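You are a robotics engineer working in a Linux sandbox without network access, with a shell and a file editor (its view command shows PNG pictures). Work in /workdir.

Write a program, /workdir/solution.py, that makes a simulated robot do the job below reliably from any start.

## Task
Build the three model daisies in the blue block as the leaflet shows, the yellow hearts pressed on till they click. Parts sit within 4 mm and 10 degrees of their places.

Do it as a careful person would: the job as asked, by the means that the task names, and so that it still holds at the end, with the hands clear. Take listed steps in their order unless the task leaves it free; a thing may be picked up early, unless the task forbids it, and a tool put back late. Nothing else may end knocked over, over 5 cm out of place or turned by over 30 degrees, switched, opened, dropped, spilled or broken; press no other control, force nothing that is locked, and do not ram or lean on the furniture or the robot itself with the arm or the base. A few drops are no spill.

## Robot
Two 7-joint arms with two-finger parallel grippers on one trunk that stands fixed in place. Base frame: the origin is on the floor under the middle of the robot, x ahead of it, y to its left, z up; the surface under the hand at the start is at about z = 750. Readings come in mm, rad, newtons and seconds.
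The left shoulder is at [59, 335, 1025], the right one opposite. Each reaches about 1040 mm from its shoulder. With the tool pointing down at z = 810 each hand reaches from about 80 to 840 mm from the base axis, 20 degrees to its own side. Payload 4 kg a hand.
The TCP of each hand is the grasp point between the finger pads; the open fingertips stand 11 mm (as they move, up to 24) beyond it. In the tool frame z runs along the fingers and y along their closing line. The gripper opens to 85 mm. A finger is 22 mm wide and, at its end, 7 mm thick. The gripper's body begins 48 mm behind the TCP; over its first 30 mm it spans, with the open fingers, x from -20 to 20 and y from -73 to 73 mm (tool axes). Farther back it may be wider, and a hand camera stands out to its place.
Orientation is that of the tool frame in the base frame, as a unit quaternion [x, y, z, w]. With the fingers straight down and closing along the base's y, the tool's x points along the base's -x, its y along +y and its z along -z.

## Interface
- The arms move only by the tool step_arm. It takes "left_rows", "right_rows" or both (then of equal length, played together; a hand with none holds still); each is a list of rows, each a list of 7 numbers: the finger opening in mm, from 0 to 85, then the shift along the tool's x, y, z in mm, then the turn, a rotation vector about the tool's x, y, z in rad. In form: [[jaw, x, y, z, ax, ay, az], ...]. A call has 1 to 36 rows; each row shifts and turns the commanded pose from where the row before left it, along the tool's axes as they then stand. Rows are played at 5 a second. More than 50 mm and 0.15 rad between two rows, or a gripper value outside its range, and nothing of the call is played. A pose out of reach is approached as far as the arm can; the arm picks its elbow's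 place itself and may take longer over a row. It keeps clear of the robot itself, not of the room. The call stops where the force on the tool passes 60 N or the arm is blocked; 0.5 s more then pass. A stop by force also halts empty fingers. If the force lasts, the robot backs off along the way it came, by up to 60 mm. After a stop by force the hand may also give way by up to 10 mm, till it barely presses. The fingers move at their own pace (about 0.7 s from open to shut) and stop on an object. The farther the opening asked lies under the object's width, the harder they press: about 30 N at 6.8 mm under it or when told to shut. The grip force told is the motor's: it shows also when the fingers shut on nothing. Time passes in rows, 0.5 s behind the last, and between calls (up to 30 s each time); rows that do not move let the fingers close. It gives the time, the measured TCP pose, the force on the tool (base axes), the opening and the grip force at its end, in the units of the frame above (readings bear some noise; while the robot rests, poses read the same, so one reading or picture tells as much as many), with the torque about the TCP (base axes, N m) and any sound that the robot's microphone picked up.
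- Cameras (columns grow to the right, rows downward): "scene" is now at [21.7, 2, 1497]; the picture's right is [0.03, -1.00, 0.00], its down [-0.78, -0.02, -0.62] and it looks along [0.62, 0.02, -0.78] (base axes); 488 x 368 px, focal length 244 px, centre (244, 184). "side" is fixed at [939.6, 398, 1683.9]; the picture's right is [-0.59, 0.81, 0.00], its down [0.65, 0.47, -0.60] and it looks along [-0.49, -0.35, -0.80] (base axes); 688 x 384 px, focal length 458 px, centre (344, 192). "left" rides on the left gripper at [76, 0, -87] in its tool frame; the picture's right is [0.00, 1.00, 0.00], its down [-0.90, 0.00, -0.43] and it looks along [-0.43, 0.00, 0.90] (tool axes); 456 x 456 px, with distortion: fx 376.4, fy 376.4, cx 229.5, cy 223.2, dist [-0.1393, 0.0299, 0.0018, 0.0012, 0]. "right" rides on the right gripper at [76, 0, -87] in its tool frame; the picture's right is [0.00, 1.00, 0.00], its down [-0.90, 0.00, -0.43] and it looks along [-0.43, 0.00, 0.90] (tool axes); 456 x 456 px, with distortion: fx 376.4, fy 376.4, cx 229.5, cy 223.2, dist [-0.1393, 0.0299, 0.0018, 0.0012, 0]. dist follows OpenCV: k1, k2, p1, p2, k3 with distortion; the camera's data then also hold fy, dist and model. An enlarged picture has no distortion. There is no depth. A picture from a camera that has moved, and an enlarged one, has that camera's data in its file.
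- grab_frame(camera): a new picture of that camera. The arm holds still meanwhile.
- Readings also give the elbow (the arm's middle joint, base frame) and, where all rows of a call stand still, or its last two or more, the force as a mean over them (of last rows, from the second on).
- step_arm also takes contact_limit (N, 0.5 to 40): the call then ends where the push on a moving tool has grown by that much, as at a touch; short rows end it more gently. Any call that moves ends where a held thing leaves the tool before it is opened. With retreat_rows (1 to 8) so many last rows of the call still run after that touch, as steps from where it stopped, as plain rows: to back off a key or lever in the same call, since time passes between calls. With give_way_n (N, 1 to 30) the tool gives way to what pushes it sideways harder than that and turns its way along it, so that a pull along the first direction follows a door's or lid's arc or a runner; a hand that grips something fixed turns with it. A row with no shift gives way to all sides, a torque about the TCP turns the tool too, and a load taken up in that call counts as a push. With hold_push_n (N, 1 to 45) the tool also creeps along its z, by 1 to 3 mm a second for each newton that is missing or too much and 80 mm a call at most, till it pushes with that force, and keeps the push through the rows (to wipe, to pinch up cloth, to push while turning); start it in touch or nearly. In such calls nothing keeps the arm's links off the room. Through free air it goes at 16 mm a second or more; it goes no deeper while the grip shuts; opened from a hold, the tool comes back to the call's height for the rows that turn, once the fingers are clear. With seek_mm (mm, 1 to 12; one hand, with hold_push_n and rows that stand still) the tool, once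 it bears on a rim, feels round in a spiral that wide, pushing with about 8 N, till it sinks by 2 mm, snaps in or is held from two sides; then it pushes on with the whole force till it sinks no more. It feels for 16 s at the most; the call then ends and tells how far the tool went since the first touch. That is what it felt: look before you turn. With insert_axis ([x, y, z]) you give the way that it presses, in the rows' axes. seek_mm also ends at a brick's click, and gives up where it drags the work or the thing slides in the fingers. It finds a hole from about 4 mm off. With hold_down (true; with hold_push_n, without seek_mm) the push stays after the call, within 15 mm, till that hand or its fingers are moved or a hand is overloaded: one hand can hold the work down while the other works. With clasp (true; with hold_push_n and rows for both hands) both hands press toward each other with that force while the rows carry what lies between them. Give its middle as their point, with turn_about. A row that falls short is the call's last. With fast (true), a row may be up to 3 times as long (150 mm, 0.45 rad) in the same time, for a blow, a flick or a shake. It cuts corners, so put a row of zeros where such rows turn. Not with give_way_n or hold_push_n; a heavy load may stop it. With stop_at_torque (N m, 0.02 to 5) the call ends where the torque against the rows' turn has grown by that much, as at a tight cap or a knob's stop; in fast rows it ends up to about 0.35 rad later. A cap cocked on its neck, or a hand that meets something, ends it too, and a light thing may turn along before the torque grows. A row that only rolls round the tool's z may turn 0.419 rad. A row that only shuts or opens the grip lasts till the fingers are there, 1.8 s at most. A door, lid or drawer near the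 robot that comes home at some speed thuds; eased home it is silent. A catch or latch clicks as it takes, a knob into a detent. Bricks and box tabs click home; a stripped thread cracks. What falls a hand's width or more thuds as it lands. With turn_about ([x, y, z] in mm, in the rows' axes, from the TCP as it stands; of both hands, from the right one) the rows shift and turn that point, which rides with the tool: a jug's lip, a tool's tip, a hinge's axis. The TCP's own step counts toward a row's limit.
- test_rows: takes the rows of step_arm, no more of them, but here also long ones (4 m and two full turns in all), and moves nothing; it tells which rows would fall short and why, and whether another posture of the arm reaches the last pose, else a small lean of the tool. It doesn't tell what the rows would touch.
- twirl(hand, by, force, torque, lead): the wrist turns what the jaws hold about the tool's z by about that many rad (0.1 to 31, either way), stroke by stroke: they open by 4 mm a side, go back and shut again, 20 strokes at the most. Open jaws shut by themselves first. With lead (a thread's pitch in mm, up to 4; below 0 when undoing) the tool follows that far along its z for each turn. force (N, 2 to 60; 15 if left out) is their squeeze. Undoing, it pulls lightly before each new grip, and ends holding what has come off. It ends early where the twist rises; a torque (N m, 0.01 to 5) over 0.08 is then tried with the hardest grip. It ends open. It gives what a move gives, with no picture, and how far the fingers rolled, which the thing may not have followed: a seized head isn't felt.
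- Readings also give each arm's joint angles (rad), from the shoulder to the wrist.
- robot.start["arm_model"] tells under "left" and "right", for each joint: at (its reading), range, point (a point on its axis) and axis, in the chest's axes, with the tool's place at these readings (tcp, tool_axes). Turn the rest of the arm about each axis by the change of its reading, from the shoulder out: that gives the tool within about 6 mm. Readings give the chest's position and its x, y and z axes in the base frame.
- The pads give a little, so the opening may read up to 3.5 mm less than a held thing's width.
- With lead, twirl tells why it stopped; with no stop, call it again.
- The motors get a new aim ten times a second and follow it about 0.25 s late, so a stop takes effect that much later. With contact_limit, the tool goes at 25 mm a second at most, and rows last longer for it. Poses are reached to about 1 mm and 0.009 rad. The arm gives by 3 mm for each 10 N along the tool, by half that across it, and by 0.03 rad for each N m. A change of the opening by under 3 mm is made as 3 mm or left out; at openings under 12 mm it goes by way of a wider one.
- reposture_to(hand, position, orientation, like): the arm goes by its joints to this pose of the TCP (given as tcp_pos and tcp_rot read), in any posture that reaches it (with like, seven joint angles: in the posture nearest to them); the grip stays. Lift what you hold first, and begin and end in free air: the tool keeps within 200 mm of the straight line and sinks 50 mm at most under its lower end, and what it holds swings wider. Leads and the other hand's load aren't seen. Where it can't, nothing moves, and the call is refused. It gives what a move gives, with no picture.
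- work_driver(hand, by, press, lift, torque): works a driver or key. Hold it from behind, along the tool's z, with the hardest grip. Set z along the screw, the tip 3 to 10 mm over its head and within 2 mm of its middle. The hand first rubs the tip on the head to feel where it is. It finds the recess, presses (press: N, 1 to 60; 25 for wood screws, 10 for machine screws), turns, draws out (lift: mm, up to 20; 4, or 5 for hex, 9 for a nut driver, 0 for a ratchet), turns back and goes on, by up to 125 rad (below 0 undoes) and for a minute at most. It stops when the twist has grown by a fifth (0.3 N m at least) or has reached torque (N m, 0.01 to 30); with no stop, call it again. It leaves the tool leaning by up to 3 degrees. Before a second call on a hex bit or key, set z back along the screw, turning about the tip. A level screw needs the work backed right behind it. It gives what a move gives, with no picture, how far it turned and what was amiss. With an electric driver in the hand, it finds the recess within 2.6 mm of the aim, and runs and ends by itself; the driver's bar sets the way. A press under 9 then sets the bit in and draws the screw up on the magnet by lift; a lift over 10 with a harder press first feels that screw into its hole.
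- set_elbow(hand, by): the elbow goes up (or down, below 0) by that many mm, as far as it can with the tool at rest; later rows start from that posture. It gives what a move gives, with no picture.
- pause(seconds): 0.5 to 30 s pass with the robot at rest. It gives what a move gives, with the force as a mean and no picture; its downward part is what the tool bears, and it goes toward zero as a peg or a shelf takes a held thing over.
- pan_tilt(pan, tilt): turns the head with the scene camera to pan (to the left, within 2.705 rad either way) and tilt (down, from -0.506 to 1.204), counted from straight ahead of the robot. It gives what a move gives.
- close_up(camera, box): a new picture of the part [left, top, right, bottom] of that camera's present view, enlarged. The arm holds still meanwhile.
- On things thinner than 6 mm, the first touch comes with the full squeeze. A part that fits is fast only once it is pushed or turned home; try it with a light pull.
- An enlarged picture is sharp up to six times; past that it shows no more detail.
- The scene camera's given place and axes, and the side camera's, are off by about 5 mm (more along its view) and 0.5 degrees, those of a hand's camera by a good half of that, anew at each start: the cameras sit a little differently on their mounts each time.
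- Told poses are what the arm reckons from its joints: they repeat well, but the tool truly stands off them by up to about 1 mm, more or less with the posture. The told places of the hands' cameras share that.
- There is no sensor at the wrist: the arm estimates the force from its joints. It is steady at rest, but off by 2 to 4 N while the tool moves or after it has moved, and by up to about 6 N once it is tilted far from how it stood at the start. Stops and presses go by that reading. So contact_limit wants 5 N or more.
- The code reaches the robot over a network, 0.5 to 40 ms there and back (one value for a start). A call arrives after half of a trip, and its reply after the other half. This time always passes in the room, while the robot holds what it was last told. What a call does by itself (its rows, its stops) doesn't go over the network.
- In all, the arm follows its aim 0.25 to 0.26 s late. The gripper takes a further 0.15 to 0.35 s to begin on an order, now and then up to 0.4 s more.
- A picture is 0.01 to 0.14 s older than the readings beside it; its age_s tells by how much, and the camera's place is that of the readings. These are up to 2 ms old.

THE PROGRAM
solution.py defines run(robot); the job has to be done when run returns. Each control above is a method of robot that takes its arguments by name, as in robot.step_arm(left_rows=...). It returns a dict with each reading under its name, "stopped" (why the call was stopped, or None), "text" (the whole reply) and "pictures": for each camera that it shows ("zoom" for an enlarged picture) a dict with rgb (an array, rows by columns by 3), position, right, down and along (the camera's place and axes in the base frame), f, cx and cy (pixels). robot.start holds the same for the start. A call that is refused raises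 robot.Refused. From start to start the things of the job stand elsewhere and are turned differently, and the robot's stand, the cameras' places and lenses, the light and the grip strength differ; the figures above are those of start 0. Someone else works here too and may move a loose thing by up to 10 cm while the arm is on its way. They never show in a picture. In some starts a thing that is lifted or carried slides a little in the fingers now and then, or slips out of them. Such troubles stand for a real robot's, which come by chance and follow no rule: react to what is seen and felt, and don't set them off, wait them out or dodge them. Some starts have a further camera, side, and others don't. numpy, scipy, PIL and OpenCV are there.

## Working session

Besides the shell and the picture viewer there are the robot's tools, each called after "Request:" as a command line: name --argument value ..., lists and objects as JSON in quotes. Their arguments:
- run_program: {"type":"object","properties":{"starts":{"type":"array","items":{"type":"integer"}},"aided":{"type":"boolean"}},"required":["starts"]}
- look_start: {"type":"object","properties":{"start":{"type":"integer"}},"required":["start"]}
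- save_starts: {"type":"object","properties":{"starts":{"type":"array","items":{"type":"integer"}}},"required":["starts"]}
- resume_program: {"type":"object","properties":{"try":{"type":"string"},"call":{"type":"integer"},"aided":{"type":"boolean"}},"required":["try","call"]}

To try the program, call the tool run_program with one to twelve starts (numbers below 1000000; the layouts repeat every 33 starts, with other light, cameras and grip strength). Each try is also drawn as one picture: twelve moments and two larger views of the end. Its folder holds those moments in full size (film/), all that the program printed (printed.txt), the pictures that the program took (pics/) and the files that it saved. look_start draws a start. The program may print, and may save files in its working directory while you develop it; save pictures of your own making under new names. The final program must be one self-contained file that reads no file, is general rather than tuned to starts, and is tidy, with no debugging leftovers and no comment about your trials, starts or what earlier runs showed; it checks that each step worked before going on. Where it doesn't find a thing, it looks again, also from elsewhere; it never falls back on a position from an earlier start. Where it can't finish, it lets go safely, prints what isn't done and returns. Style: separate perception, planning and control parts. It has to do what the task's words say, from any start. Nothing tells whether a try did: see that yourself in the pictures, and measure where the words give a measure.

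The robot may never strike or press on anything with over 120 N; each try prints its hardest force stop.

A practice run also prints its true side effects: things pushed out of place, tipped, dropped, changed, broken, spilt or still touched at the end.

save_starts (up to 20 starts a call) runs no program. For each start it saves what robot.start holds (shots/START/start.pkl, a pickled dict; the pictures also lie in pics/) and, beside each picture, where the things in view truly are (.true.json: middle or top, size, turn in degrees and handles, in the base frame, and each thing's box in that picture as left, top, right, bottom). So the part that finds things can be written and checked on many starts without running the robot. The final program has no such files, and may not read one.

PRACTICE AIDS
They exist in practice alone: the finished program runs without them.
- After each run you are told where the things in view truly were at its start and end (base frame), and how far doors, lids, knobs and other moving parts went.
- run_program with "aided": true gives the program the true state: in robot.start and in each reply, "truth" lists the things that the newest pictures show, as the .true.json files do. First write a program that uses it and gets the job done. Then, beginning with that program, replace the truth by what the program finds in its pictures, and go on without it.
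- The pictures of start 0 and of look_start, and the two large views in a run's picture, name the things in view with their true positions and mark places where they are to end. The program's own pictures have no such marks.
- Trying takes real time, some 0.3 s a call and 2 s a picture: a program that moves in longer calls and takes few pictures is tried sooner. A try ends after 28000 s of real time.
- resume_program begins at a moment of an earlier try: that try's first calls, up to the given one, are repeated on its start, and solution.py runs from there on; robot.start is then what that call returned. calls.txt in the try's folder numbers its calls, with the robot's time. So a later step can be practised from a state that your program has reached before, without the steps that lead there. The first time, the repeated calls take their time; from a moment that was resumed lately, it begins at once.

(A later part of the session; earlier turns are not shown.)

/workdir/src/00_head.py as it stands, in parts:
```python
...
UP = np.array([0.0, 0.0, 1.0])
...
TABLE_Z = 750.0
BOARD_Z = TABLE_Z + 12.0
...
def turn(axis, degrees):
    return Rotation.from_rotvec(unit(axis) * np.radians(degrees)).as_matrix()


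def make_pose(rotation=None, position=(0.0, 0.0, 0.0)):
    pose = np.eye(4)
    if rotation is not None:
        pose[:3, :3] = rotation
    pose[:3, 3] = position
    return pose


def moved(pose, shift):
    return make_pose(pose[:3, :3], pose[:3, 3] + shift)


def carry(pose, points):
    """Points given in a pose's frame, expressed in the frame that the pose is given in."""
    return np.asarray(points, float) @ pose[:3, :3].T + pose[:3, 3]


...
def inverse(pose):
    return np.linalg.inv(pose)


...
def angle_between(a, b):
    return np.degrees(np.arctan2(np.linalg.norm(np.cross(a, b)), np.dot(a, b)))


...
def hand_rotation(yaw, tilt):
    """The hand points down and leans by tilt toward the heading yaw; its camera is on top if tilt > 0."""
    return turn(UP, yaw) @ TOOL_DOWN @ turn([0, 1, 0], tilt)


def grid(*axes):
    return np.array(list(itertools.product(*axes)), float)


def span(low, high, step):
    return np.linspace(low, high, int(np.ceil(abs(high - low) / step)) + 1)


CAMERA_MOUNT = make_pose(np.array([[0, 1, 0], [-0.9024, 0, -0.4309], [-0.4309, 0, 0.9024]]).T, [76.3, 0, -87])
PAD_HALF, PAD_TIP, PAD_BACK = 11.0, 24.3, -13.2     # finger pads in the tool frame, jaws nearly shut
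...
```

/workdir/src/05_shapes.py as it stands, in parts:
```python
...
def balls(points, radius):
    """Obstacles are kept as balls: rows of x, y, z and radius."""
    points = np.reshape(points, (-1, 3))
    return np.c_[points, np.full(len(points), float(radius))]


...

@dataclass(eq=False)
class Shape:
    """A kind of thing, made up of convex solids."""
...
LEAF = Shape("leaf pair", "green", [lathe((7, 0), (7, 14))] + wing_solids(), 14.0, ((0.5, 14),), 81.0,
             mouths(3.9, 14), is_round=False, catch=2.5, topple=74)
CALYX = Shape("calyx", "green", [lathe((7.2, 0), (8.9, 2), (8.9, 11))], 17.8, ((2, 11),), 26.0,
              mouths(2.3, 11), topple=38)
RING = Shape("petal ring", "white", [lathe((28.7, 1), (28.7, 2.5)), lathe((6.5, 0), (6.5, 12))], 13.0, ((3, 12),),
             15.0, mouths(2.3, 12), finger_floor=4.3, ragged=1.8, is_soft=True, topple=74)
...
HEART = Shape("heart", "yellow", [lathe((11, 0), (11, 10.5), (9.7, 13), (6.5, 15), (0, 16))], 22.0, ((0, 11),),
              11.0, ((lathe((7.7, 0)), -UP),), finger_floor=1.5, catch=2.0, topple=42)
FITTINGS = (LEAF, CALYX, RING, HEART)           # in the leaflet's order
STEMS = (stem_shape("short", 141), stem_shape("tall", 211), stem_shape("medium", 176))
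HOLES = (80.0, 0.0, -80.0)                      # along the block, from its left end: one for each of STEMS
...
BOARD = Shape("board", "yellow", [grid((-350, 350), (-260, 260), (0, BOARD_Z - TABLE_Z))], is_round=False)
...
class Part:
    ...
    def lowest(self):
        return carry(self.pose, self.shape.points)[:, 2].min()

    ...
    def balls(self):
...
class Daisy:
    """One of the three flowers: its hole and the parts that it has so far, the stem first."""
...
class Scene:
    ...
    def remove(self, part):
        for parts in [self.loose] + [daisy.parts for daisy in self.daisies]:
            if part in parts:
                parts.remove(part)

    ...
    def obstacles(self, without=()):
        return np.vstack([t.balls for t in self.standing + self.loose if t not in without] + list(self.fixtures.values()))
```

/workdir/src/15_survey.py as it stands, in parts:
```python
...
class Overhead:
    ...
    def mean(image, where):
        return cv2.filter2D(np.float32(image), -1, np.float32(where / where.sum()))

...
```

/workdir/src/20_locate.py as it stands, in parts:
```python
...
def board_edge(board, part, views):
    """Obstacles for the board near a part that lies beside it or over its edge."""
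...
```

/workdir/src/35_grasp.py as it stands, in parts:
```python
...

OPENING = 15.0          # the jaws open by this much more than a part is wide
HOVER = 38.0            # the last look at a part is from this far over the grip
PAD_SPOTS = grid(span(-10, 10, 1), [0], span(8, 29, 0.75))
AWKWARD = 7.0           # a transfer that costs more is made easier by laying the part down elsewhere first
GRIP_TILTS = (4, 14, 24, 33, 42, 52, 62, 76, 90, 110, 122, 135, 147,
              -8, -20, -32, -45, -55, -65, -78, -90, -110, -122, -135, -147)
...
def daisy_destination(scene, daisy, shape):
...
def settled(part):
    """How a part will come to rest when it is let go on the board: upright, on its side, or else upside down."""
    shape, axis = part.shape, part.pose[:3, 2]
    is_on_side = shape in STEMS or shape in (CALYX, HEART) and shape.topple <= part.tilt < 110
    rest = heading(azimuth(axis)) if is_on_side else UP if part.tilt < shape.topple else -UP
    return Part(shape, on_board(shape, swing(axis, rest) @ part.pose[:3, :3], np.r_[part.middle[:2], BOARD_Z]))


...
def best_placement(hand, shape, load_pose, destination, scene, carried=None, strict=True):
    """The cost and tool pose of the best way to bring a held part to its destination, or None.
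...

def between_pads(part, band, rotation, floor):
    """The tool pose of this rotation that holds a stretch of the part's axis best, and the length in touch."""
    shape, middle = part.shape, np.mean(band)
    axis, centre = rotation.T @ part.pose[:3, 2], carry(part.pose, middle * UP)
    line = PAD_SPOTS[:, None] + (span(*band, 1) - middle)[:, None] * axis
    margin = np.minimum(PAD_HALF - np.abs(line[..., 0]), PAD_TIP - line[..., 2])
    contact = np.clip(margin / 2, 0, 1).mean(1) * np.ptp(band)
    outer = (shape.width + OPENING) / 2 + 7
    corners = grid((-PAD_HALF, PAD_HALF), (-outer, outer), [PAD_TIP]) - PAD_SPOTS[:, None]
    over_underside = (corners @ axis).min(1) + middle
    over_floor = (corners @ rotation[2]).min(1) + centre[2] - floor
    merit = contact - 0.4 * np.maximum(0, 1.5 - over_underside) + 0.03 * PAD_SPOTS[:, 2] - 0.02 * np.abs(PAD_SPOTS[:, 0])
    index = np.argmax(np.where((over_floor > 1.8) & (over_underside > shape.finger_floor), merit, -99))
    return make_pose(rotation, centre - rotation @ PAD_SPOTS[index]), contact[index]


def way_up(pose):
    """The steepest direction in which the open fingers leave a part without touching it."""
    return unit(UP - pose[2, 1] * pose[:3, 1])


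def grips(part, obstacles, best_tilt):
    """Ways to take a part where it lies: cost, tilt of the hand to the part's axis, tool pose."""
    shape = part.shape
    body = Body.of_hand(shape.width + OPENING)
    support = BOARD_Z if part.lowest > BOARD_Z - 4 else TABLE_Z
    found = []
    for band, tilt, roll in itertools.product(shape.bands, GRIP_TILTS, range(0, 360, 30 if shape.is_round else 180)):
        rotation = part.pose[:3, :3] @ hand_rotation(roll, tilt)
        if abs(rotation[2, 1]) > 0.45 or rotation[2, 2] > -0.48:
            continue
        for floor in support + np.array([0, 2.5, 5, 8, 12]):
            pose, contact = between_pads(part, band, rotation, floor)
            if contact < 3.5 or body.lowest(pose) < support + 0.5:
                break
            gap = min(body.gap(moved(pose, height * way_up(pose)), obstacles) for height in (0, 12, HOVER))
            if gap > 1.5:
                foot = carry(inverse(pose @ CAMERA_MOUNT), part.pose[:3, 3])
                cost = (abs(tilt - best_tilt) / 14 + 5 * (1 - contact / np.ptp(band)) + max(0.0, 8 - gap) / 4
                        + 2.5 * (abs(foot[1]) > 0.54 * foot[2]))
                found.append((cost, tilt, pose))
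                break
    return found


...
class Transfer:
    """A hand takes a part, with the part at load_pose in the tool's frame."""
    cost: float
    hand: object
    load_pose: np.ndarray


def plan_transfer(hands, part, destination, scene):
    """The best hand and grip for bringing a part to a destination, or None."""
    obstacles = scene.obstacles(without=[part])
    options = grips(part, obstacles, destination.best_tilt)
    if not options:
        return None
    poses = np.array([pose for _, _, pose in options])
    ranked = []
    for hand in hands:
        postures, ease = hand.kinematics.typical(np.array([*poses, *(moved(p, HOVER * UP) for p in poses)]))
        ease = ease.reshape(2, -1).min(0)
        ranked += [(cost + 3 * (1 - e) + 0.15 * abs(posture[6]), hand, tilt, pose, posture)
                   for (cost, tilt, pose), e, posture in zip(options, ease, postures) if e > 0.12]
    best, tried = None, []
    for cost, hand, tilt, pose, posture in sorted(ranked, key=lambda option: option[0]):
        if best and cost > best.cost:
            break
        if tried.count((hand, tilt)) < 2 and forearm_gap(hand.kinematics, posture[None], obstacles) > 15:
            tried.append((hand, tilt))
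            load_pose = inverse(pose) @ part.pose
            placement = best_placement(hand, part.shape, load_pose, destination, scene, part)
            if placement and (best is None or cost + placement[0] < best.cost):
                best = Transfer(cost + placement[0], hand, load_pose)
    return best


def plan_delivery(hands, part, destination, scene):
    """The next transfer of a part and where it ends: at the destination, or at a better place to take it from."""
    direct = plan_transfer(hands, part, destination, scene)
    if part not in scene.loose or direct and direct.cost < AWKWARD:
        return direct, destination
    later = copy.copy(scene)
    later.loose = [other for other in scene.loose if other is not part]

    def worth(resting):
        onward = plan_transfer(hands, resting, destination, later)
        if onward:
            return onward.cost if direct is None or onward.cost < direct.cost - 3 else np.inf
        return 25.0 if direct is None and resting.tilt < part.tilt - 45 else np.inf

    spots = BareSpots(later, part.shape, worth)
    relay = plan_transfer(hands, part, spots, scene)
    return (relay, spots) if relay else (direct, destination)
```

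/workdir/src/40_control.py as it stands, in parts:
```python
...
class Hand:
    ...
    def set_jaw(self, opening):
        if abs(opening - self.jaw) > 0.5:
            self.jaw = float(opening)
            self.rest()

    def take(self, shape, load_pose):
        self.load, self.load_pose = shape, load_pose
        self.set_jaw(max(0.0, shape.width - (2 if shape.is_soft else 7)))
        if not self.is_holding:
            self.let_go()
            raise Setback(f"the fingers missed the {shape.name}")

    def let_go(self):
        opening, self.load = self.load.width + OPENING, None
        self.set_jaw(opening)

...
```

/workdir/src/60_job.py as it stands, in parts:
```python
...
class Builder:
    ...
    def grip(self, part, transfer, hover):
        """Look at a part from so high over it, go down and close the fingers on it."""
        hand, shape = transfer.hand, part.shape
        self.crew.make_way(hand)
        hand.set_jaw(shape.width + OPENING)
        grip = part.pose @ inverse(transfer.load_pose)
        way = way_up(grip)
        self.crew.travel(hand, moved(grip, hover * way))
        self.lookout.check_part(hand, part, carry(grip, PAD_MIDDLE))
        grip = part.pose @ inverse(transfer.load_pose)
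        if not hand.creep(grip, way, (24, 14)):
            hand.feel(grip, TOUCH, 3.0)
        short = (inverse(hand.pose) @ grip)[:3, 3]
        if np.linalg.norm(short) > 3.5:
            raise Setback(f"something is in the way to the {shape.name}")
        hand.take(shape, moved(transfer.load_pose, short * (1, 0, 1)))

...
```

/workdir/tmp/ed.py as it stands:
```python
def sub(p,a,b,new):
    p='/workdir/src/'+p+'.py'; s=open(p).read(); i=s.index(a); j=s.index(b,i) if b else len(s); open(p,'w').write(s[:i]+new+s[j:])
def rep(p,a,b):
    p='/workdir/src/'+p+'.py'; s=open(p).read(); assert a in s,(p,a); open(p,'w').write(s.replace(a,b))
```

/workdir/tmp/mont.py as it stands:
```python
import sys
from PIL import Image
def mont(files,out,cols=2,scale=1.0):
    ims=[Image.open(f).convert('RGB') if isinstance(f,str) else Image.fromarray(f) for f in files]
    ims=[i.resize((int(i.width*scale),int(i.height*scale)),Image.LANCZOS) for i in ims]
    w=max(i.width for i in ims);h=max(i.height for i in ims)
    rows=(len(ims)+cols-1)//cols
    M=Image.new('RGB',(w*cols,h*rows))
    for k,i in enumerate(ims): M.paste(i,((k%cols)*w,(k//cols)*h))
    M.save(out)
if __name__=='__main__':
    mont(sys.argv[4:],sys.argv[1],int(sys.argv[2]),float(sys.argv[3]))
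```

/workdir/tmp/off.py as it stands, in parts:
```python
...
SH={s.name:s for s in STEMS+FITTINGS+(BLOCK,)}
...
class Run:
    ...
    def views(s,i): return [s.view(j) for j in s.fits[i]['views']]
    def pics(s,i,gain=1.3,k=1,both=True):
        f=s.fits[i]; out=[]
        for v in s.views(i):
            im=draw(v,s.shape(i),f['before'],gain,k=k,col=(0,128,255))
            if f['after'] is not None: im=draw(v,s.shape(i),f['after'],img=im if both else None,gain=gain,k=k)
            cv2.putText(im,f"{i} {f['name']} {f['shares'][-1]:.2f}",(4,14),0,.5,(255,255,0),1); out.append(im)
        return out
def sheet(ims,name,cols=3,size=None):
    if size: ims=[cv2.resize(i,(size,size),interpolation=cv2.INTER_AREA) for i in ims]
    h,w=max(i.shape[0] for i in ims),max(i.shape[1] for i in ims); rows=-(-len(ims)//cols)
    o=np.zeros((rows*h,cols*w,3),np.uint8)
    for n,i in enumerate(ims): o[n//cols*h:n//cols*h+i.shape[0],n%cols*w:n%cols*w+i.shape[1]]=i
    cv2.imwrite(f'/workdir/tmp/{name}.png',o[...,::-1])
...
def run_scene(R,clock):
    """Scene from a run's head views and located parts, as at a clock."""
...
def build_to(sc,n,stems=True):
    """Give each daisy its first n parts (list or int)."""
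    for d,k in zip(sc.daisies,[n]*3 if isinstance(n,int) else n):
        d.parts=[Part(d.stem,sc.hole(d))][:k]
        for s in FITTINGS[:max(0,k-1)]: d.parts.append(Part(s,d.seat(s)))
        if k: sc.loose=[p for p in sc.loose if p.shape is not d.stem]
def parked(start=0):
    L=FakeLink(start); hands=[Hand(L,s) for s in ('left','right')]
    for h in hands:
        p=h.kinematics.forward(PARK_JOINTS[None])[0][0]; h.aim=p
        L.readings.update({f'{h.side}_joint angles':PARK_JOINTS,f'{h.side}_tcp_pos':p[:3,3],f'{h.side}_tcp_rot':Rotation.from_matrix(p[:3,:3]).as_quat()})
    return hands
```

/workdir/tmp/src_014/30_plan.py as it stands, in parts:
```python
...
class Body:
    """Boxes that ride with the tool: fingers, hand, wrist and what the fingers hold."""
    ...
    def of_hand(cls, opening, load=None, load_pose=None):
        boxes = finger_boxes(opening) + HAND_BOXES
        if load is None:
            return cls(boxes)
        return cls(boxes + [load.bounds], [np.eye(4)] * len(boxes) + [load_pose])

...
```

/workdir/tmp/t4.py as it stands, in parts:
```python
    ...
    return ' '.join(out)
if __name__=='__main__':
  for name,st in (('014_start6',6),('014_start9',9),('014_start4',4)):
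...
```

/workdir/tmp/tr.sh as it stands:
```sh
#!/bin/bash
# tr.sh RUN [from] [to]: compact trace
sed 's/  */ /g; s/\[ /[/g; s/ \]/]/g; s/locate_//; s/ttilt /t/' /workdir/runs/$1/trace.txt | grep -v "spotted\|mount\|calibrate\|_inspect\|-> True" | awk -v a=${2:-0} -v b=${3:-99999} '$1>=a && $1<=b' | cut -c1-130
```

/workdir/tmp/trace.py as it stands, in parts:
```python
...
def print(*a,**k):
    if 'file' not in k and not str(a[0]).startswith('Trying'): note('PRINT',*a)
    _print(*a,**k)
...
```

```bash
cd /workdir && cat > tmp/t.py <<'EOF'
exec(open('/workdir/tmp/off.py').read())
R=Run('027_start17'); R2=Run('027_start18')
sheet(R.pics(32,gain=1)+R.pics(79,gain=1)+R2.pics(36,gain=1),'show',4,size=380)
for r in (R,R2):
    for t in r.rec[5]['truth']:
        if 'heart' in t['name'] or 'leaf' in t['name']: print(t['name'],t['centre'],t['tilt'],t['yaw'])
EOF
python3 tmp/t.py
```

```text
daisy leaf pair [509.0, 406.0, 769.0] 0 -128.0
daisy leaf pair [529.0, 483.0, 757.0] 0 170.0
daisy leaf pair [414.0, 307.0, 769.0] 0 73.0
daisy heart [343.0, 22.0, 758.0] 0 -154.0
daisy heart [472.0, -9.0, 770.0] 0 -177.0
daisy heart [343.0, -20.0, 758.0] 0 165.0
daisy leaf pair [311.0, 227.0, 769.0] 0 -92.0
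daisy leaf pair [567.0, 443.0, 757.0] 0 3.0
daisy leaf pair [549.0, 348.0, 769.0] 0 -69.0
daisy heart [289.0, 0.0, 760.0] 90 85.0
daisy heart [450.0, -275.0, 770.0] 0 166.0
daisy heart [319.0, -240.0, 770.0] 0 -176.0
```

View /workdir/tmp/show.png

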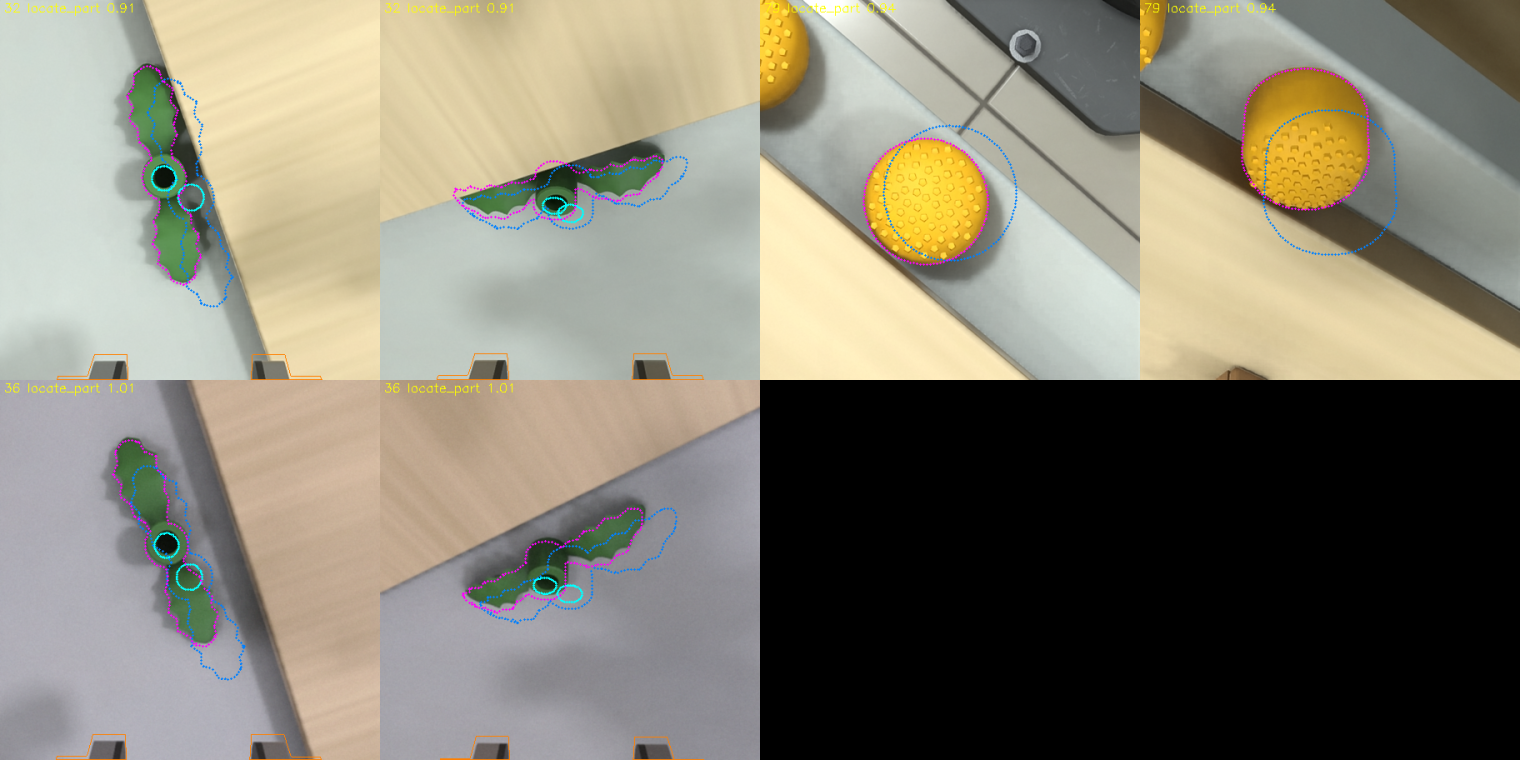

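```bash
cd /workdir && cat > tmp/e1.py <<'EOF'
exec(open('/workdir/tmp/ed.py').read())
rep('35_grasp','''OPENING = 15.0          # the jaws open by this much more than a part is wide
''','''OPENING = 15.0          # the jaws open by this much more than a part is wide
NARROW_OPENINGS = (9.0, 5.5)        # the same where there is little room
WING_TOP = 8.6          # fingers that close along a leaf pair's wings stay this far over its underside
''')
sub('35_grasp','def between_pads(','def way_up(','''def between_pads(part, band, rotation, opening, floor, finger_floor):
    """The tool pose of this rotation that holds a stretch of the part's axis best, and the length in touch.

    The fingertips stay over the height floor, and by finger_floor over the part's underside.
    """
    middle = np.mean(band)
    axis, centre = rotation.T @ part.pose[:3, 2], carry(part.pose, middle * UP)
    line = PAD_SPOTS[:, None] + (span(*band, 1) - middle)[:, None] * axis
    margin = np.minimum(PAD_HALF - np.abs(line[..., 0]), PAD_TIP - line[..., 2])
    contact = np.clip(margin / 2, 0, 1).mean(1) * np.ptp(band)
    outer = (part.shape.width + opening) / 2 + 7
    corners = grid((-PAD_HALF, PAD_HALF), (-outer, outer), [PAD_TIP]) - PAD_SPOTS[:, None]
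    over_underside = (corners @ axis).min(1) + middle
    over_floor = (corners @ rotation[2]).min(1) + centre[2] - floor
    merit = contact - 0.4 * np.maximum(0, 1.5 - over_underside) + PAD_SPOTS[:, 2] / 33 - np.abs(PAD_SPOTS[:, 0]) / 50
    index = np.argmax(np.where((over_floor > 1.8) & (over_underside > finger_floor), merit, -99))
    return make_pose(rotation, centre - rotation @ PAD_SPOTS[index]), contact[index]


''')
sub('35_grasp','def grips(','@dataclass\nclass Transfer','''def grips(part, obstacles, best_tilt, opening):
    """Ways to take a part where it lies: cost, tilt of the hand to the part's axis, tool pose."""
    shape = part.shape
    body = Body.of_hand(shape.width + opening)
    support = BOARD_Z if part.lowest > BOARD_Z - 4 else TABLE_Z
    step = 10 if opening < OPENING else 30 if shape.is_round else 180
    found = []
    for band, tilt, roll in itertools.product(shape.bands, GRIP_TILTS, range(0, 360, step)):
        rotation = part.pose[:3, :3] @ hand_rotation(roll, tilt)
        if abs(rotation[2, 1]) > 0.45 or rotation[2, 2] > -0.48:
            continue
        over_wings = shape is LEAF and roll % 180 != 0
        for floor in support + np.array([0, 2.5, 5, 6.5, 8, 12]):
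            pose, contact = between_pads(part, band, rotation, opening, floor,
                                         WING_TOP if over_wings else shape.finger_floor)
            if contact < 3.5 or body.lowest(pose) < support + 0.5:
                break
            gap = min(body.gap(moved(pose, height * way_up(pose)), obstacles) for height in (0, 12, HOVER))
            if gap > 1.5:
                foot = carry(inverse(pose @ CAMERA_MOUNT), part.pose[:3, 3])
                cost = (abs(tilt - best_tilt) / 14 + 5 * (1 - contact / np.ptp(band)) + max(0.0, 8 - gap) / 2.5
                        + 2.5 * (abs(foot[1]) > 0.54 * foot[2]) + 3 * over_wings)
                found.append((cost, tilt, pose))
                break
    return found


''')
rep('35_grasp','''    """A hand takes a part, with the part at load_pose in the tool's frame."""
    cost: float
    hand: object
    load_pose: np.ndarray


def plan_transfer(hands, part, destination, scene):''','''    """A hand takes a part, with the part at load_pose in the tool's frame and the jaws wider than it by opening."""
    cost: float
    hand: object
    load_pose: np.ndarray
    opening: float


def plan_transfer(hands, part, destination, scene, opening=OPENING):''')
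rep('35_grasp','grips(part, obstacles, destination.best_tilt)','grips(part, obstacles, destination.best_tilt, opening)')
rep('35_grasp','Transfer(cost + placement[0], hand, load_pose)','Transfer(cost + placement[0], hand, load_pose, opening)')
rep('35_grasp','''def plan_delivery(hands, part, destination, scene):
    """The next transfer of a part and where it ends: at the destination, or at a better place to take it from."""
    direct = plan_transfer(hands, part, destination, scene)
''','''def plan_leg(hands, part, destination, scene, opening):
    """The next transfer of a part and where it ends: at the destination, or at a better place to take it from."""
    direct = plan_transfer(hands, part, destination, scene, opening)
''')
rep('35_grasp','''    relay = plan_transfer(hands, part, spots, scene)
    return (relay, spots) if relay else (direct, destination)
''','''    relay = plan_transfer(hands, part, spots, scene, opening)
    return (relay, spots) if relay else (direct, destination)


def plan_delivery(hands, part, destination, scene):
    """The next leg of a part's way, with the jaws as wide as there is room for."""
    for opening in (OPENING, *NARROW_OPENINGS):
        transfer, goal = plan_leg(hands, part, destination, scene, opening)
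        if transfer:
            break
    return transfer, goal
''')
rep('60_job','hand.set_jaw(shape.width + OPENING)','hand.set_jaw(shape.width + transfer.opening)')
rep('40_control','''        self.load, self.load_pose = shape, load_pose
        self.set_jaw(max(0.0, shape.width - (2 if shape.is_soft else 7)))
        if not self.is_holding:
            self.let_go()
''','''        opening, self.load, self.load_pose = self.jaw, shape, load_pose
        self.set_jaw(max(0.0, shape.width - (2 if shape.is_soft else 7)))
        if not self.is_holding:
            self.load = None
            self.set_jaw(opening)
''')
EOF
python3 tmp/e1.py
cat > tmp/t6.py <<'EOF'
exec(open('/workdir/tmp/off.py').read())
def chain(hands,sc,part,daisy,label=''):
    t0=time.time(); out=[]
    sc=copy.copy(sc); sc.loose=list(sc.loose); sc.fixtures=dict(sc.fixtures)
    for leg in range(3):
        dest=daisy_destination(sc,daisy,part.shape)
        tr,goal=plan_delivery(hands,part,dest,sc)
        if tr is None: out.append('NONE'); break
        u=tr.load_pose[:3,2]; grip=part.pose@inverse(tr.load_pose)
        gap=Body.of_hand(part.shape.width+tr.opening).gap(grip,sc.obstacles(without=[part]))
        tip=Body.of_hand(part.shape.width).lowest(grip)-part.lowest
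        out.append(f'{tr.hand.side[0]} op{tr.opening} c{tr.cost:.1f} tilt{np.degrees(np.arctan2(u[0],-u[2])):.0f} gap{gap:.1f} tip{tip:.1f}'+(f' wings{angle_between(tr.load_pose[:3,0],[1,0,0]):.0f}' if part.shape is LEAF else ''))
        if goal is dest: break
        sc.loose.remove(part)
        pl=best_placement(tr.hand,part.shape,tr.load_pose,goal,sc,strict=False)[1]
        part=settled(Part(part.shape,pl@tr.load_pose)); sc.loose.append(part)
    return f'{label} '+' -> '.join(out)+f' ({time.time()-t0:.0f}s)'
def edge(sc,part):
    half=BOARD.bounds[1]-2; pts=carry(sc.board.pose,grid(span(-half[0],half[0],4),span(-half[1],half[1],4),half[2:]))
    return balls(pts[np.linalg.norm(pts-part.middle,axis=1)<60+part.shape.height/2],2)
if __name__=='__main__':
  for s,i,n in ((17,32,1),(17,79,4),(17,85,4),(18,36,1)):
    R=Run(f'027_start{s}'); f=R.fits[i]; sc=run_scene(R,f['clock']); build_to(sc,n); hands=parked(s)
    part=Part(SH[f['shape']],f['after']); sc.loose=[p for p in sc.loose if np.linalg.norm(p.middle-part.middle)>10]+[part]
    sc.fixtures['board']=board_edge(sc.board,part,R.views(i))
    print(chain(hands,sc,part,sc.daisies[1],f'{s} {part.shape.name} d={np.linalg.norm(sc.fixtures["board"][:,:2]-part.middle[:2],axis=1).min()-2:.1f}'))
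EOF
python3 tmp/t6.py
```

```text
17 leaf pair d=12.9 l op9.0 c10.0 tilt14 gap10.7 tip8.7 wings100 -> r op15.0 c1.6 tilt33 gap34.4 tip2.0 wings147 (8s)
17 heart d=12.6 r op9.0 c5.0 tilt24 gap2.1 tip2.1 (3s)
17 heart d=12.5 l op15.0 c6.1 tilt4 gap2.3 tip1.8 (1s)
18 leaf pair d=24.2 l op15.0 c9.8 tilt4 gap1.8 tip8.3 wings4 -> r op15.0 c1.7 tilt33 gap17.9 tip2.0 wings147 (8s)
```

```bash
cd /workdir && nproc && cat > tmp/t7.py <<'EOF'
exec(open('/workdir/tmp/t6.py').read().replace("__name__=='__main__'","False"))
from multiprocessing import Pool
s=int(sys.argv[1]); R=Run(f'027_start{s}'); base=run_scene(R,30); hands=parked(s)
def one(k):
    rng=np.random.default_rng(k); sc=copy.copy(base); sc.daisies=[Daisy(a,b) for a,b in zip(STEMS,HOLES)]; sc.fixtures=dict(base.fixtures)
    shape=[LEAF,CALYX,HEART,RING][k%4]; build_to(sc,1+FITTINGS.index(shape))
    hx,hy=BOARD.bounds[1][:2]
    while True:
        yaw=rng.uniform(0,180) if rng.random()<.5 else rng.choice([0,90])+rng.normal()*10; side=rng.choice(['near','left','right']); 
        R0=turn(UP,yaw); lying=shape in (CALYX,HEART) and rng.random()<.3
        if lying: R0=R0@turn((0,1,0),rng.choice([90,180]))
        pts=(shape.points-shape.middle)@R0.T; g=rng.uniform(0,8)
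        cand=[]
        for ax,sg in ((0,1),(0,-1),(1,1),(1,-1)):
            p=np.array([rng.uniform(-hx,hx),rng.uniform(-hy,hy),0.]); p[ax]=sg*((hx,hy)[ax]+g+(-sg*pts[:,ax]).max()); p[2]=-pts[:,2].min(); cand.append(p)
        p=cand[rng.integers(4)]; P=sc.board.pose@make_pose(R0,p-R0@shape.middle); part=Part(shape,P); m=part.middle
        ob=sc.obstacles()
        if 200<m[0]<sc.block.middle[0]+90 and np.linalg.norm(ob[:,:2]-m[:2],axis=1).min()>shape.radius+15: break
    sc.loose=sc.loose+[part]; sc.fixtures['board']=edge(sc,part)
    return chain(hands,sc,part,sc.daisies[k%3],f'{k} {shape.name} t{part.tilt:.0f} {m[:2].round()} g{g:.1f} yaw{yaw:.0f}')
with Pool(4) as p:
    for r in p.imap(one,range(int(sys.argv[2]),int(sys.argv[3]))): print(r,flush=True)
EOF
OMP_NUM_THREADS=1 OPENBLAS_NUM_THREADS=1 timeout 560 python3 tmp/t7.py 17 0 40
```

```text
2
0 leaf pair t0 [ 652. -259.] g1.4 yaw131 r op15.0 c7.0 tilt4 gap3.8 tip1.9 wings4 -> l op15.0 c1.7 tilt33 gap40.0 tip2.0 wings33 (31s)
1 calyx t0 [ 586. -242.] g2.5 yaw93 l op15.0 c3.2 tilt33 gap3.2 tip1.9 (2s)
2 heart t180 [339. 231.] g4.8 yaw54 l op15.0 c19.3 tilt147 gap5.9 tip2.3 -> r op15.0 c5.3 tilt62 gap13.2 tip2.1 (17s)
3 petal ring t0 [ 316. -228.] g7.7 yaw106 r op15.0 c3.5 tilt33 gap19.5 tip4.7 (5s)
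4 leaf pair t0 [688. 507.] g1.5 yaw-2 l op15.0 c1.7 tilt33 gap19.2 tip2.0 wings33 (0s)
5 calyx t0 [ 338. -185.] g5.4 yaw89 r op15.0 c2.3 tilt24 gap8.2 tip2.0 (2s)
6 heart t180 [ 420. -243.] g2.2 yaw45 r op9.0 c38.9 tilt147 gap4.4 tip2.3 -> r op15.0 c11.5 tilt90 gap32.1 tip5.8 -> l op15.0 c5.5 tilt62 gap24.0 tip2.1 (52s)
7 petal ring t0 [325. 328.] g1.8 yaw87 l op15.0 c2.4 tilt33 gap12.0 tip4.7 (1s)
8 leaf pair t0 [ 678. -275.] g6.3 yaw178 r op15.0 c1.7 tilt33 gap24.7 tip2.0 wings147 (0s)
9 calyx t0 [429. 484.] g5.7 yaw73 l op15.0 c5.4 tilt14 gap6.0 tip1.8 (4s)
10 heart t180 [343. 348.] g1.1 yaw-8 l op15.0 c21.0 tilt147 gap1.6 tip2.3 -> r op15.0 c5.2 tilt62 gap13.2 tip2.1 (17s)
11 petal ring t0 [327. 434.] g0.2 yaw90 l op15.0 c2.4 tilt33 gap11.5 tip4.7 (1s)
12 leaf pair t0 [335. 316.] g7.0 yaw169 l op9.0 c11.2 tilt14 gap15.0 tip8.7 wings71 -> l op15.0 c1.7 tilt33 gap40.0 tip2.0 wings33 (31s)
13 calyx t0 [589. 484.] g6.0 yaw-14 l op15.0 c3.5 tilt14 gap5.8 tip1.8 (3s)
14 heart t0 [338. 171.] g5.1 yaw74 r op15.0 c3.9 tilt24 gap5.1 tip2.1 (3s)
15 petal ring t0 [408. 502.] g3.7 yaw62 l op15.0 c4.0 tilt24 gap14.6 tip4.4 (5s)
16 leaf pair t0 [ 313. -198.] g2.8 yaw100 l op15.0 c1.7 tilt33 gap18.4 tip2.0 wings33 (0s)
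17 calyx t0 [ 341. -219.] g1.7 yaw-5 l op15.0 c4.2 tilt33 gap1.6 tip1.9 (2s)
18 heart t90 [ 331. -144.] g7.8 yaw129 l op9.0 c13.3 tilt62 gap2.6 tip2.1 -> l op15.0 c2.2 tilt33 gap26.0 tip2.1 (33s)
19 petal ring t0 [ 592. -260.] g0.5 yaw167 l op15.0 c2.1 tilt33 gap15.9 tip4.7 (2s)
20 leaf pair t0 [ 573. -246.] g2.4 yaw80 r op9.0 c10.1 tilt14 gap9.3 tip8.7 wings109 -> r op15.0 c1.8 tilt33 gap40.0 tip2.0 wings147 (25s)
21 calyx t0 [340. 451.] g6.5 yaw8 l op15.0 c6.3 tilt14 gap8.7 tip1.8 (3s)
22 heart t0 [433. 484.] g3.7 yaw36 l op15.0 c3.8 tilt24 gap7.1 tip2.1 (2s)
23 petal ring t0 [324. 215.] g2.0 yaw149 r op15.0 c2.3 tilt33 gap12.8 tip4.7 (1s)
24 leaf pair t0 [315. 290.] g4.1 yaw73 l op15.0 c2.2 tilt33 gap17.0 tip2.0 wings33 (0s)
25 calyx t0 [361. 479.] g0.0 yaw0 l op15.0 c2.8 tilt33 gap6.1 tip1.9 (1s)
26 heart t0 [337. 281.] g6.8 yaw-1 l op15.0 c2.6 tilt33 gap9.9 tip2.1 (2s)
27 petal ring t0 [650. 505.] g7.8 yaw2 l op15.0 c3.8 tilt24 gap19.9 tip4.4 (4s)
28 leaf pair t0 [ 312. -155.] g3.2 yaw81 r op15.0 c1.7 tilt33 gap18.5 tip2.0 wings33 (0s)
29 calyx t180 [671. 478.] g1.0 yaw91 l op15.0 c19.6 tilt147 gap1.6 tip2.3 -> l op15.0 c2.0 tilt52 gap8.5 tip1.8 (16s)
30 heart t0 [342. 330.] g2.4 yaw-3 l op15.0 c3.6 tilt24 gap7.1 tip2.1 (2s)
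31 petal ring t0 [432. 504.] g5.5 yaw77 l op15.0 c2.3 tilt33 gap19.5 tip4.7 (1s)
32 leaf pair t0 [313. 107.] g3.3 yaw87 r op15.0 c1.7 tilt33 gap20.6 tip2.0 wings33 (0s)
33 calyx t180 [ 340. -128.] g3.5 yaw-1 r op15.0 c18.3 tilt135 gap2.2 tip2.2 -> r op15.0 c2.7 tilt52 gap13.1 tip1.8 (19s)
34 heart t0 [418. 485.] g3.9 yaw157 l op15.0 c4.1 tilt24 gap6.8 tip2.1 (2s)
35 petal ring t0 [325. 164.] g0.5 yaw20 r op15.0 c2.3 tilt33 gap8.7 tip4.7 (2s)
36 leaf pair t0 [ 389. -243.] g1.6 yaw82 l op9.0 c9.7 tilt14 gap10.1 tip8.7 wings100 -> l op15.0 c1.7 tilt33 gap40.0 tip2.0 wings147 (21s)
37 calyx t0 [ 664. -241.] g0.5 yaw-6 r op15.0 c4.5 tilt14 gap3.7 tip1.8 (2s)
38 heart t0 [335. 110.] g7.5 yaw45 r op15.0 c3.2 tilt24 gap6.9 tip2.1 (3s)
39 petal ring t0 [325. 339.] g1.4 yaw89 l op15.0 c4.0 tilt33 gap13.0 tip4.7 (4s)
```

```bash
cd /workdir && for s in 11 13; do echo "== $s"; tmp/tr.sh 027_start$s | grep -n -B7 -A6 "SETBACK the \(fingers\|petal\)\|SETBACK something" | cut -d- -f2- | cut -c1-125 | grep -v "^-$" ; done
```

```text
== 11
 613.2 feel free off [-0.3 -0.1 0.9] F [-0.6 1. 3.7]
 613.2 load s 0.89 d [-0.1 0. -0.] turn 0.0 tilt 1.5 | err [1.6 0.9 -0.2] t0 [66]
 629.1 fitted s 0.73 0.78 d [-1.4 -4.6 -1.4] turn 2.7 tilt 1.2 | err [1.5 -0.6 -1.] t2 [67]
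 635.9 part s 1.05 1.06 d [1.6 -0.4 0.] turn 28.3 tilt 0.0 | err [-0.4 -0.4 0.] t0 [68]
 635.9 deliver petal ring@[262.6 -48.4 768.] medium #351
 635.9 pick petal ring@[262.6 -48.4 768.] right cost 2.4 tilt 33 
 639.6 relocate s 0.97 d [0.9 0.4 0.] turn 0.0 tilt 0.0 | err [0.5 0. 0.] t0 [69]
122: 647.0 SETBACK the fingers missed the petal ring
 648.7 recover 
 648.7 survey 
 665.1 part s 1.05 1.07 d [3.6 0.1 0.] turn 51.2 tilt 0.0 | err [-0.4 0.1 0.] t0 [70]
 665.1 deliver petal ring@[331.6 -72.9 768.] medium #372
 665.1 pick petal ring@[331.6 -72.9 768.] left cost 2.4 tilt 33 
 677.0 relocate s 1.03 d [-0.3 -0.3 0.] turn 0.0 tilt 0.0 | err [-0.8 -0.3 0.] t0 [71]
 683.1 width 9.7 33.4
 684.0 TEXT ['stopped in row 3 (left hand): the held thing left the tool; the commanded pose is now the measured one']
 685.3 load s 0.32 d [3.1 2.5 0.4] turn 0.4 tilt 0.3 | err [2.9 2.4 45.3] t0 [72]
132: 687.0 SETBACK the petal ring isn't in the left hand
 687.0 recover 
 687.0 survey 
 703.1 part s 1.05 1.07 d [3.5 -0.6 0.] turn 40.2 tilt 0.0 | err [0.5 0.4 0.] t0 [73]
 703.1 deliver petal ring@[331.5 -72.6 768.] medium #397
 703.1 pick petal ring@[331.5 -72.6 768.] right cost 2.4 tilt 33 
 707.0 relocate s 1.03 d [1. -0.6 0.] turn 0.0 tilt 0.0 | err [1.5 -0.2 0.] t0 [74]
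== 13
 727.6 deliver petal ring@[591.3 -261.3 768.] tall #374
 727.6 pick petal ring@[591.3 -261.3 768.] left cost 2.2 tilt 33 
 739.5 relocate s 1.05 d [0.3 0.4 0.] turn 0.0 tilt 0.0 | err [0.6 0.1 0.] t0 [74]
 746.4 TEXT ['stopped in row 3 (left hand): the held thing left the tool; the commanded pose is now the measured one']
 748.0 width 11.5 4.2
 749.4 TEXT ['stopped in row 6 (left hand): the held thing left the tool; the commanded pose is now the measured one']
 750.3 load s 0.29 d [-4.4 0.4 0.3] turn 0.4 tilt 0.4 | err [-3.8 1.1 45.9] t0 [75]
131: 751.8 SETBACK the petal ring isn't in the left hand
 751.8 recover 
 751.8 survey 
 773.2 part s 1.05 1.07 d [3.2 -9.2 0.] turn 25.2 tilt 0.0 | err [0.2 -0.2 0.] t0 [76]
 773.2 deliver petal ring@[591.2 -261.2 768.] tall #402
 773.2 pick petal ring@[591.2 -261.2 768.] left cost 2.2 tilt 33 
 792.0 relocate s 1.03 d [0.1 0.2 0.] turn 0.0 tilt 0.0 | err [0.3 -0. 0.] t0 [77]
138: 799.6 SETBACK the fingers missed the petal ring
 801.4 recover 
 801.4 survey 
 817.7 part s 0.71 0.74 d [-0.8 -13.8 -7.3] turn 155.1 tilt 151.3 | err [-0.8 -333.8 -7.3] t0 [78]
 817.7 deliver petal ring@[590.2 -594.8 760.7] tall #429
 817.7 pick petal ring@[590.2 -594.8 760.7] right cost 22.0 tilt 135 
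 829.3 relocate s 0.42 d [2.7 -3. 0.] turn 0.0 tilt 151.3 | err [1.9 -336.8 -7.3] t0 [79]
 833.0 feel TOUCH off [0.2 0.3 15.1] F [-1.5 -0.8 2.6]
146: 833.0 SETBACK something is in the way to the petal ring
 834.8 recover 
 834.8 survey 
 851.7 part s 0.50 0.49 NONE [80]
 851.7 survey 
 873.0 part s 0.04 0.04 NONE [81]
 873.0 survey 
```

```bash
cd /workdir && for s in 1 2 5 7 11 13 17 18; do echo "== $s"; tmp/tr.sh 027_start$s | grep "stance\|PARK\|TEXT\|NONE\|-> False\|is_loose" | grep -v "snap'\]" | cut -c1-120; done
```

```text
== 1
 223.5 part s -0.04 -0.02 NONE [19]
1132.2 TEXT ['stopped in row 6 (left hand): the held thing left the tool; the commanded pose is now the measured one']
1237.9 stance True overhang [-0.1 -0.1] leaf -0.9 foot err [0.2 0.2] true overhang [0. 0.]
1273.1 stance True overhang [-5.5 3.7] leaf -0.5 foot err [0.3 0.5] true overhang [-6. 4.]
1326.9 stance True overhang [-0.5 0.3] leaf -0.0 foot err [0.6 -0.4] true overhang [0. 0.]
1363.5 stance True overhang [0.2 0.3] leaf 0.3 foot err [0.5 -0.3] true overhang [0. 0.]
== 2
 796.9 part s -0.01 -0.01 NONE [70]
1172.8 stance True overhang [0.1 -0.1] leaf -1.3 foot err [1. 0.2] true overhang [0.2 0.]
1194.9 stance True overhang [-3.5 -5.8] leaf 2.8 foot err [-0. 0.3] true overhang [-4. -6.]
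1239.9 stance True overhang [-0.9 -0.1] leaf 0.4 foot err [3.2 -0.7] true overhang [0. 0.]
1258.3 stance True overhang [-0.3 0.5] leaf -0.1 foot err [2.6 -1.3] true overhang [-0.2 -0.]
== 5
 290.1 relocate s -0.04 NONE [26]
 532.0 -> False
 541.5 -> False
 550.9 -> False
 978.0 TEXT ['stopped in row 4 (left hand): the held thing left the tool; the commanded pose is now the measured one']
1003.3 fitted s 0.07 0.08 NONE [100]
1016.2 fitted s 0.04 0.04 NONE [101]
1024.3 fitted s 0.04 0.04 NONE [102]
1137.8 stance True overhang [-0.8 -0.8] leaf -0.2 foot err [0.4 0.9] true overhang [0. 0.]
1174.1 stance True overhang [-6.6 -4.8] leaf 0.1 foot err [0.4 0.6] true overhang [-6. -4.]
1236.5 stance True overhang [0.6 0.7] leaf 0.9 foot err [-0. -0.7] true overhang [1. 0.]
1271.9 stance True overhang [4.4 4.2] leaf 2.4 foot err [0.2 0.3] true overhang [5. 4.]
1329.3 stance True overhang [0.3 0.] leaf -1.1 foot err [-1.1 0.3] true overhang [0. 0.]
== 7
 559.0 relocate s -0.04 NONE [54]
 721.1 TEXT ['stopped in row 3 (left hand): the held thing left the tool; the commanded pose is now the measured one']
 784.6 TEXT ['stopped in row 3 (left hand): the held thing left the tool; the commanded pose is now the measured one']
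 786.0 TEXT ['stopped in row 3 (left hand): the held thing left the tool; the commanded pose is now the measured one']
1032.5 stance True overhang [0.8 0.3] leaf -0.4 foot err [-0.2 -0.] true overhang [-0.1 0.2]
1056.4 stance True overhang [2.1 7.6] leaf -0.3 foot err [-0.1 0.3] true overhang [2. 8.]
1111.0 stance True overhang [-0.7 -0.1] leaf -0.3 foot err [1. 0.3] true overhang [0. 0.]
1134.0 stance True overhang [0.8 -0.3] leaf -0.0 foot err [-0.8 -0.2] true overhang [-0.9 -0.2]
== 11
 174.2 -> False
 182.6 -> False
 190.9 -> False
 684.0 TEXT ['stopped in row 3 (left hand): the held thing left the tool; the commanded pose is now the measured one']
1035.0 stance True overhang [-0.8 -5.9] leaf 0.1 foot err [-0.5 1.3] true overhang [-0.3 -4.5]
1095.9 stance True overhang [-0.2 -0.9] leaf 0.6 foot err [-0.3 1.1] true overhang [-0.3 0.5]
1130.0 stance True overhang [6.6 -3.1] leaf -0.7 foot err [0.1 1.1] true overhang [7. -2.]
1183.8 stance True overhang [-1.2 -0.8] leaf -0.3 foot err [-0. 0.9] true overhang [-1. 0.]
1209.1 stance True overhang [0.8 0.5] leaf -0.9 foot err [0. -1.] true overhang [0.3 0.5]
== 13
 746.4 TEXT ['stopped in row 3 (left hand): the held thing left the tool; the commanded pose is now the measured one']
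 749.4 TEXT ['stopped in row 6 (left hand): the held thing left the tool; the commanded pose is now the measured one']
 851.7 part s 0.50 0.49 NONE [80]
 873.0 part s 0.04 0.04 NONE [81]
 891.5 part s 0.15 0.13 NONE [82]
 936.8 part s 0.21 0.26 NONE [83]
 975.0 TEXT ['stopped in row 3 (left hand): the held thing left the tool; the commanded pose is now the measured one']
1272.7 stance True overhang [0.4 0.2] leaf -0.1 foot err [-0.1 0.4] true overhang [0. 0.]
1307.9 stance True overhang [-5.3 -1.8] leaf -0.8 foot err [-0.5 0.1] true overhang [-6. -2.]
1364.8 stance True overhang [0.4 -0.5] leaf -0.2 foot err [-0.8 -0.2] true overhang [0. -1.]
1401.3 stance True overhang [1.1 -0.4] leaf -0.4 foot err [-0.8 0.2] true overhang [0. 0.]
== 17
 204.7 part s 0.15 0.29 NONE [19]
 457.5 part s 0.12 0.37 NONE [39]
 564.0 relocate s -0.04 NONE [46]
 713.3 TEXT ['stopped in row 11 (right hand): the held thing left the tool; the commanded pose is now the measured one']
1168.2 stance True overhang [0.2 0.4] leaf 1.2 foot err [-1.3 0.1] true overhang [-0.8 0.1]
== 18
 200.3 part s 0.16 0.16 NONE [19]
 857.6 relocate s 0.04 NONE [81]
 933.2 stance True overhang [-0.4 0.1] leaf -0.2 foot err [-0.1 0.7] true overhang [-0.3 0.6]
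 958.0 stance True overhang [-5.3 -2.2] leaf -0.8 foot err [-0.2 1.2] true overhang [-4.7 -1.6]
1009.0 stance True overhang [-1. -0.6] leaf -2.4 foot err [1.2 1.5] true overhang [0.3 0.4]
```

```bash
cd /workdir && cat > tmp/t.py <<'EOF'
exec(open('/workdir/tmp/off.py').read())
R=Run('027_start13')
sheet(R.pics(78,gain=1)+R.pics(79,gain=1)+R.pics(80,gain=1)[:1]+R.pics(81,gain=1)[:1]+R.pics(82,gain=1)[:1]+R.pics(83,gain=1)[:1]+R.pics(75,gain=1),'show',4,size=340)
EOF
python3 tmp/t.py; grep spotted runs/027_start13/trace.txt | sed -n 3,6p | cut -c1-330; head -5 runs/027_start13/calls.txt | cut -c1-300; awk '$0 ~ /^ *(40[0-9]|41[0-9]) /' runs/027_start13/calls.txt | tail -8 | cut -c1-250
```

```text
 808.7     spotted hea(346,-244) hea(347,-198) hea(475,-302) pet(589,-252) pet(591,-581) pet(655,-115) pet(758,-126) pet(227,352)
 838.7     spotted hea(346,-244) hea(347,-198) hea(475,-302) pet(588,-252) pet(591,-582) pet(655,-115) pet(758,-126) pet(226,352)
 861.1     spotted hea(346,-244) hea(347,-198) hea(475,-302) pet(588,-252) pet(591,-582) pet(655,-115) pet(758,-126) pet(226,352)
 878.3     spotted hea(346,-244) hea(347,-198) hea(475,-302) pet(589,-252) pet(591,-582) pet(226,352)
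1 1.7 s step_arm
2 3.0 s step_arm
3 4.3 s step_arm
4 10.1 s step_arm
5 12.2 s step_arm
412 794.6 s step_arm
413 796.1 s step_arm
414 798.3 s step_arm
415 799.6 s step_arm
416 801.4 s step_arm
417 807.7 s step_arm
418 808.7 s pan_tilt
419 808.7 s grab_frame
```

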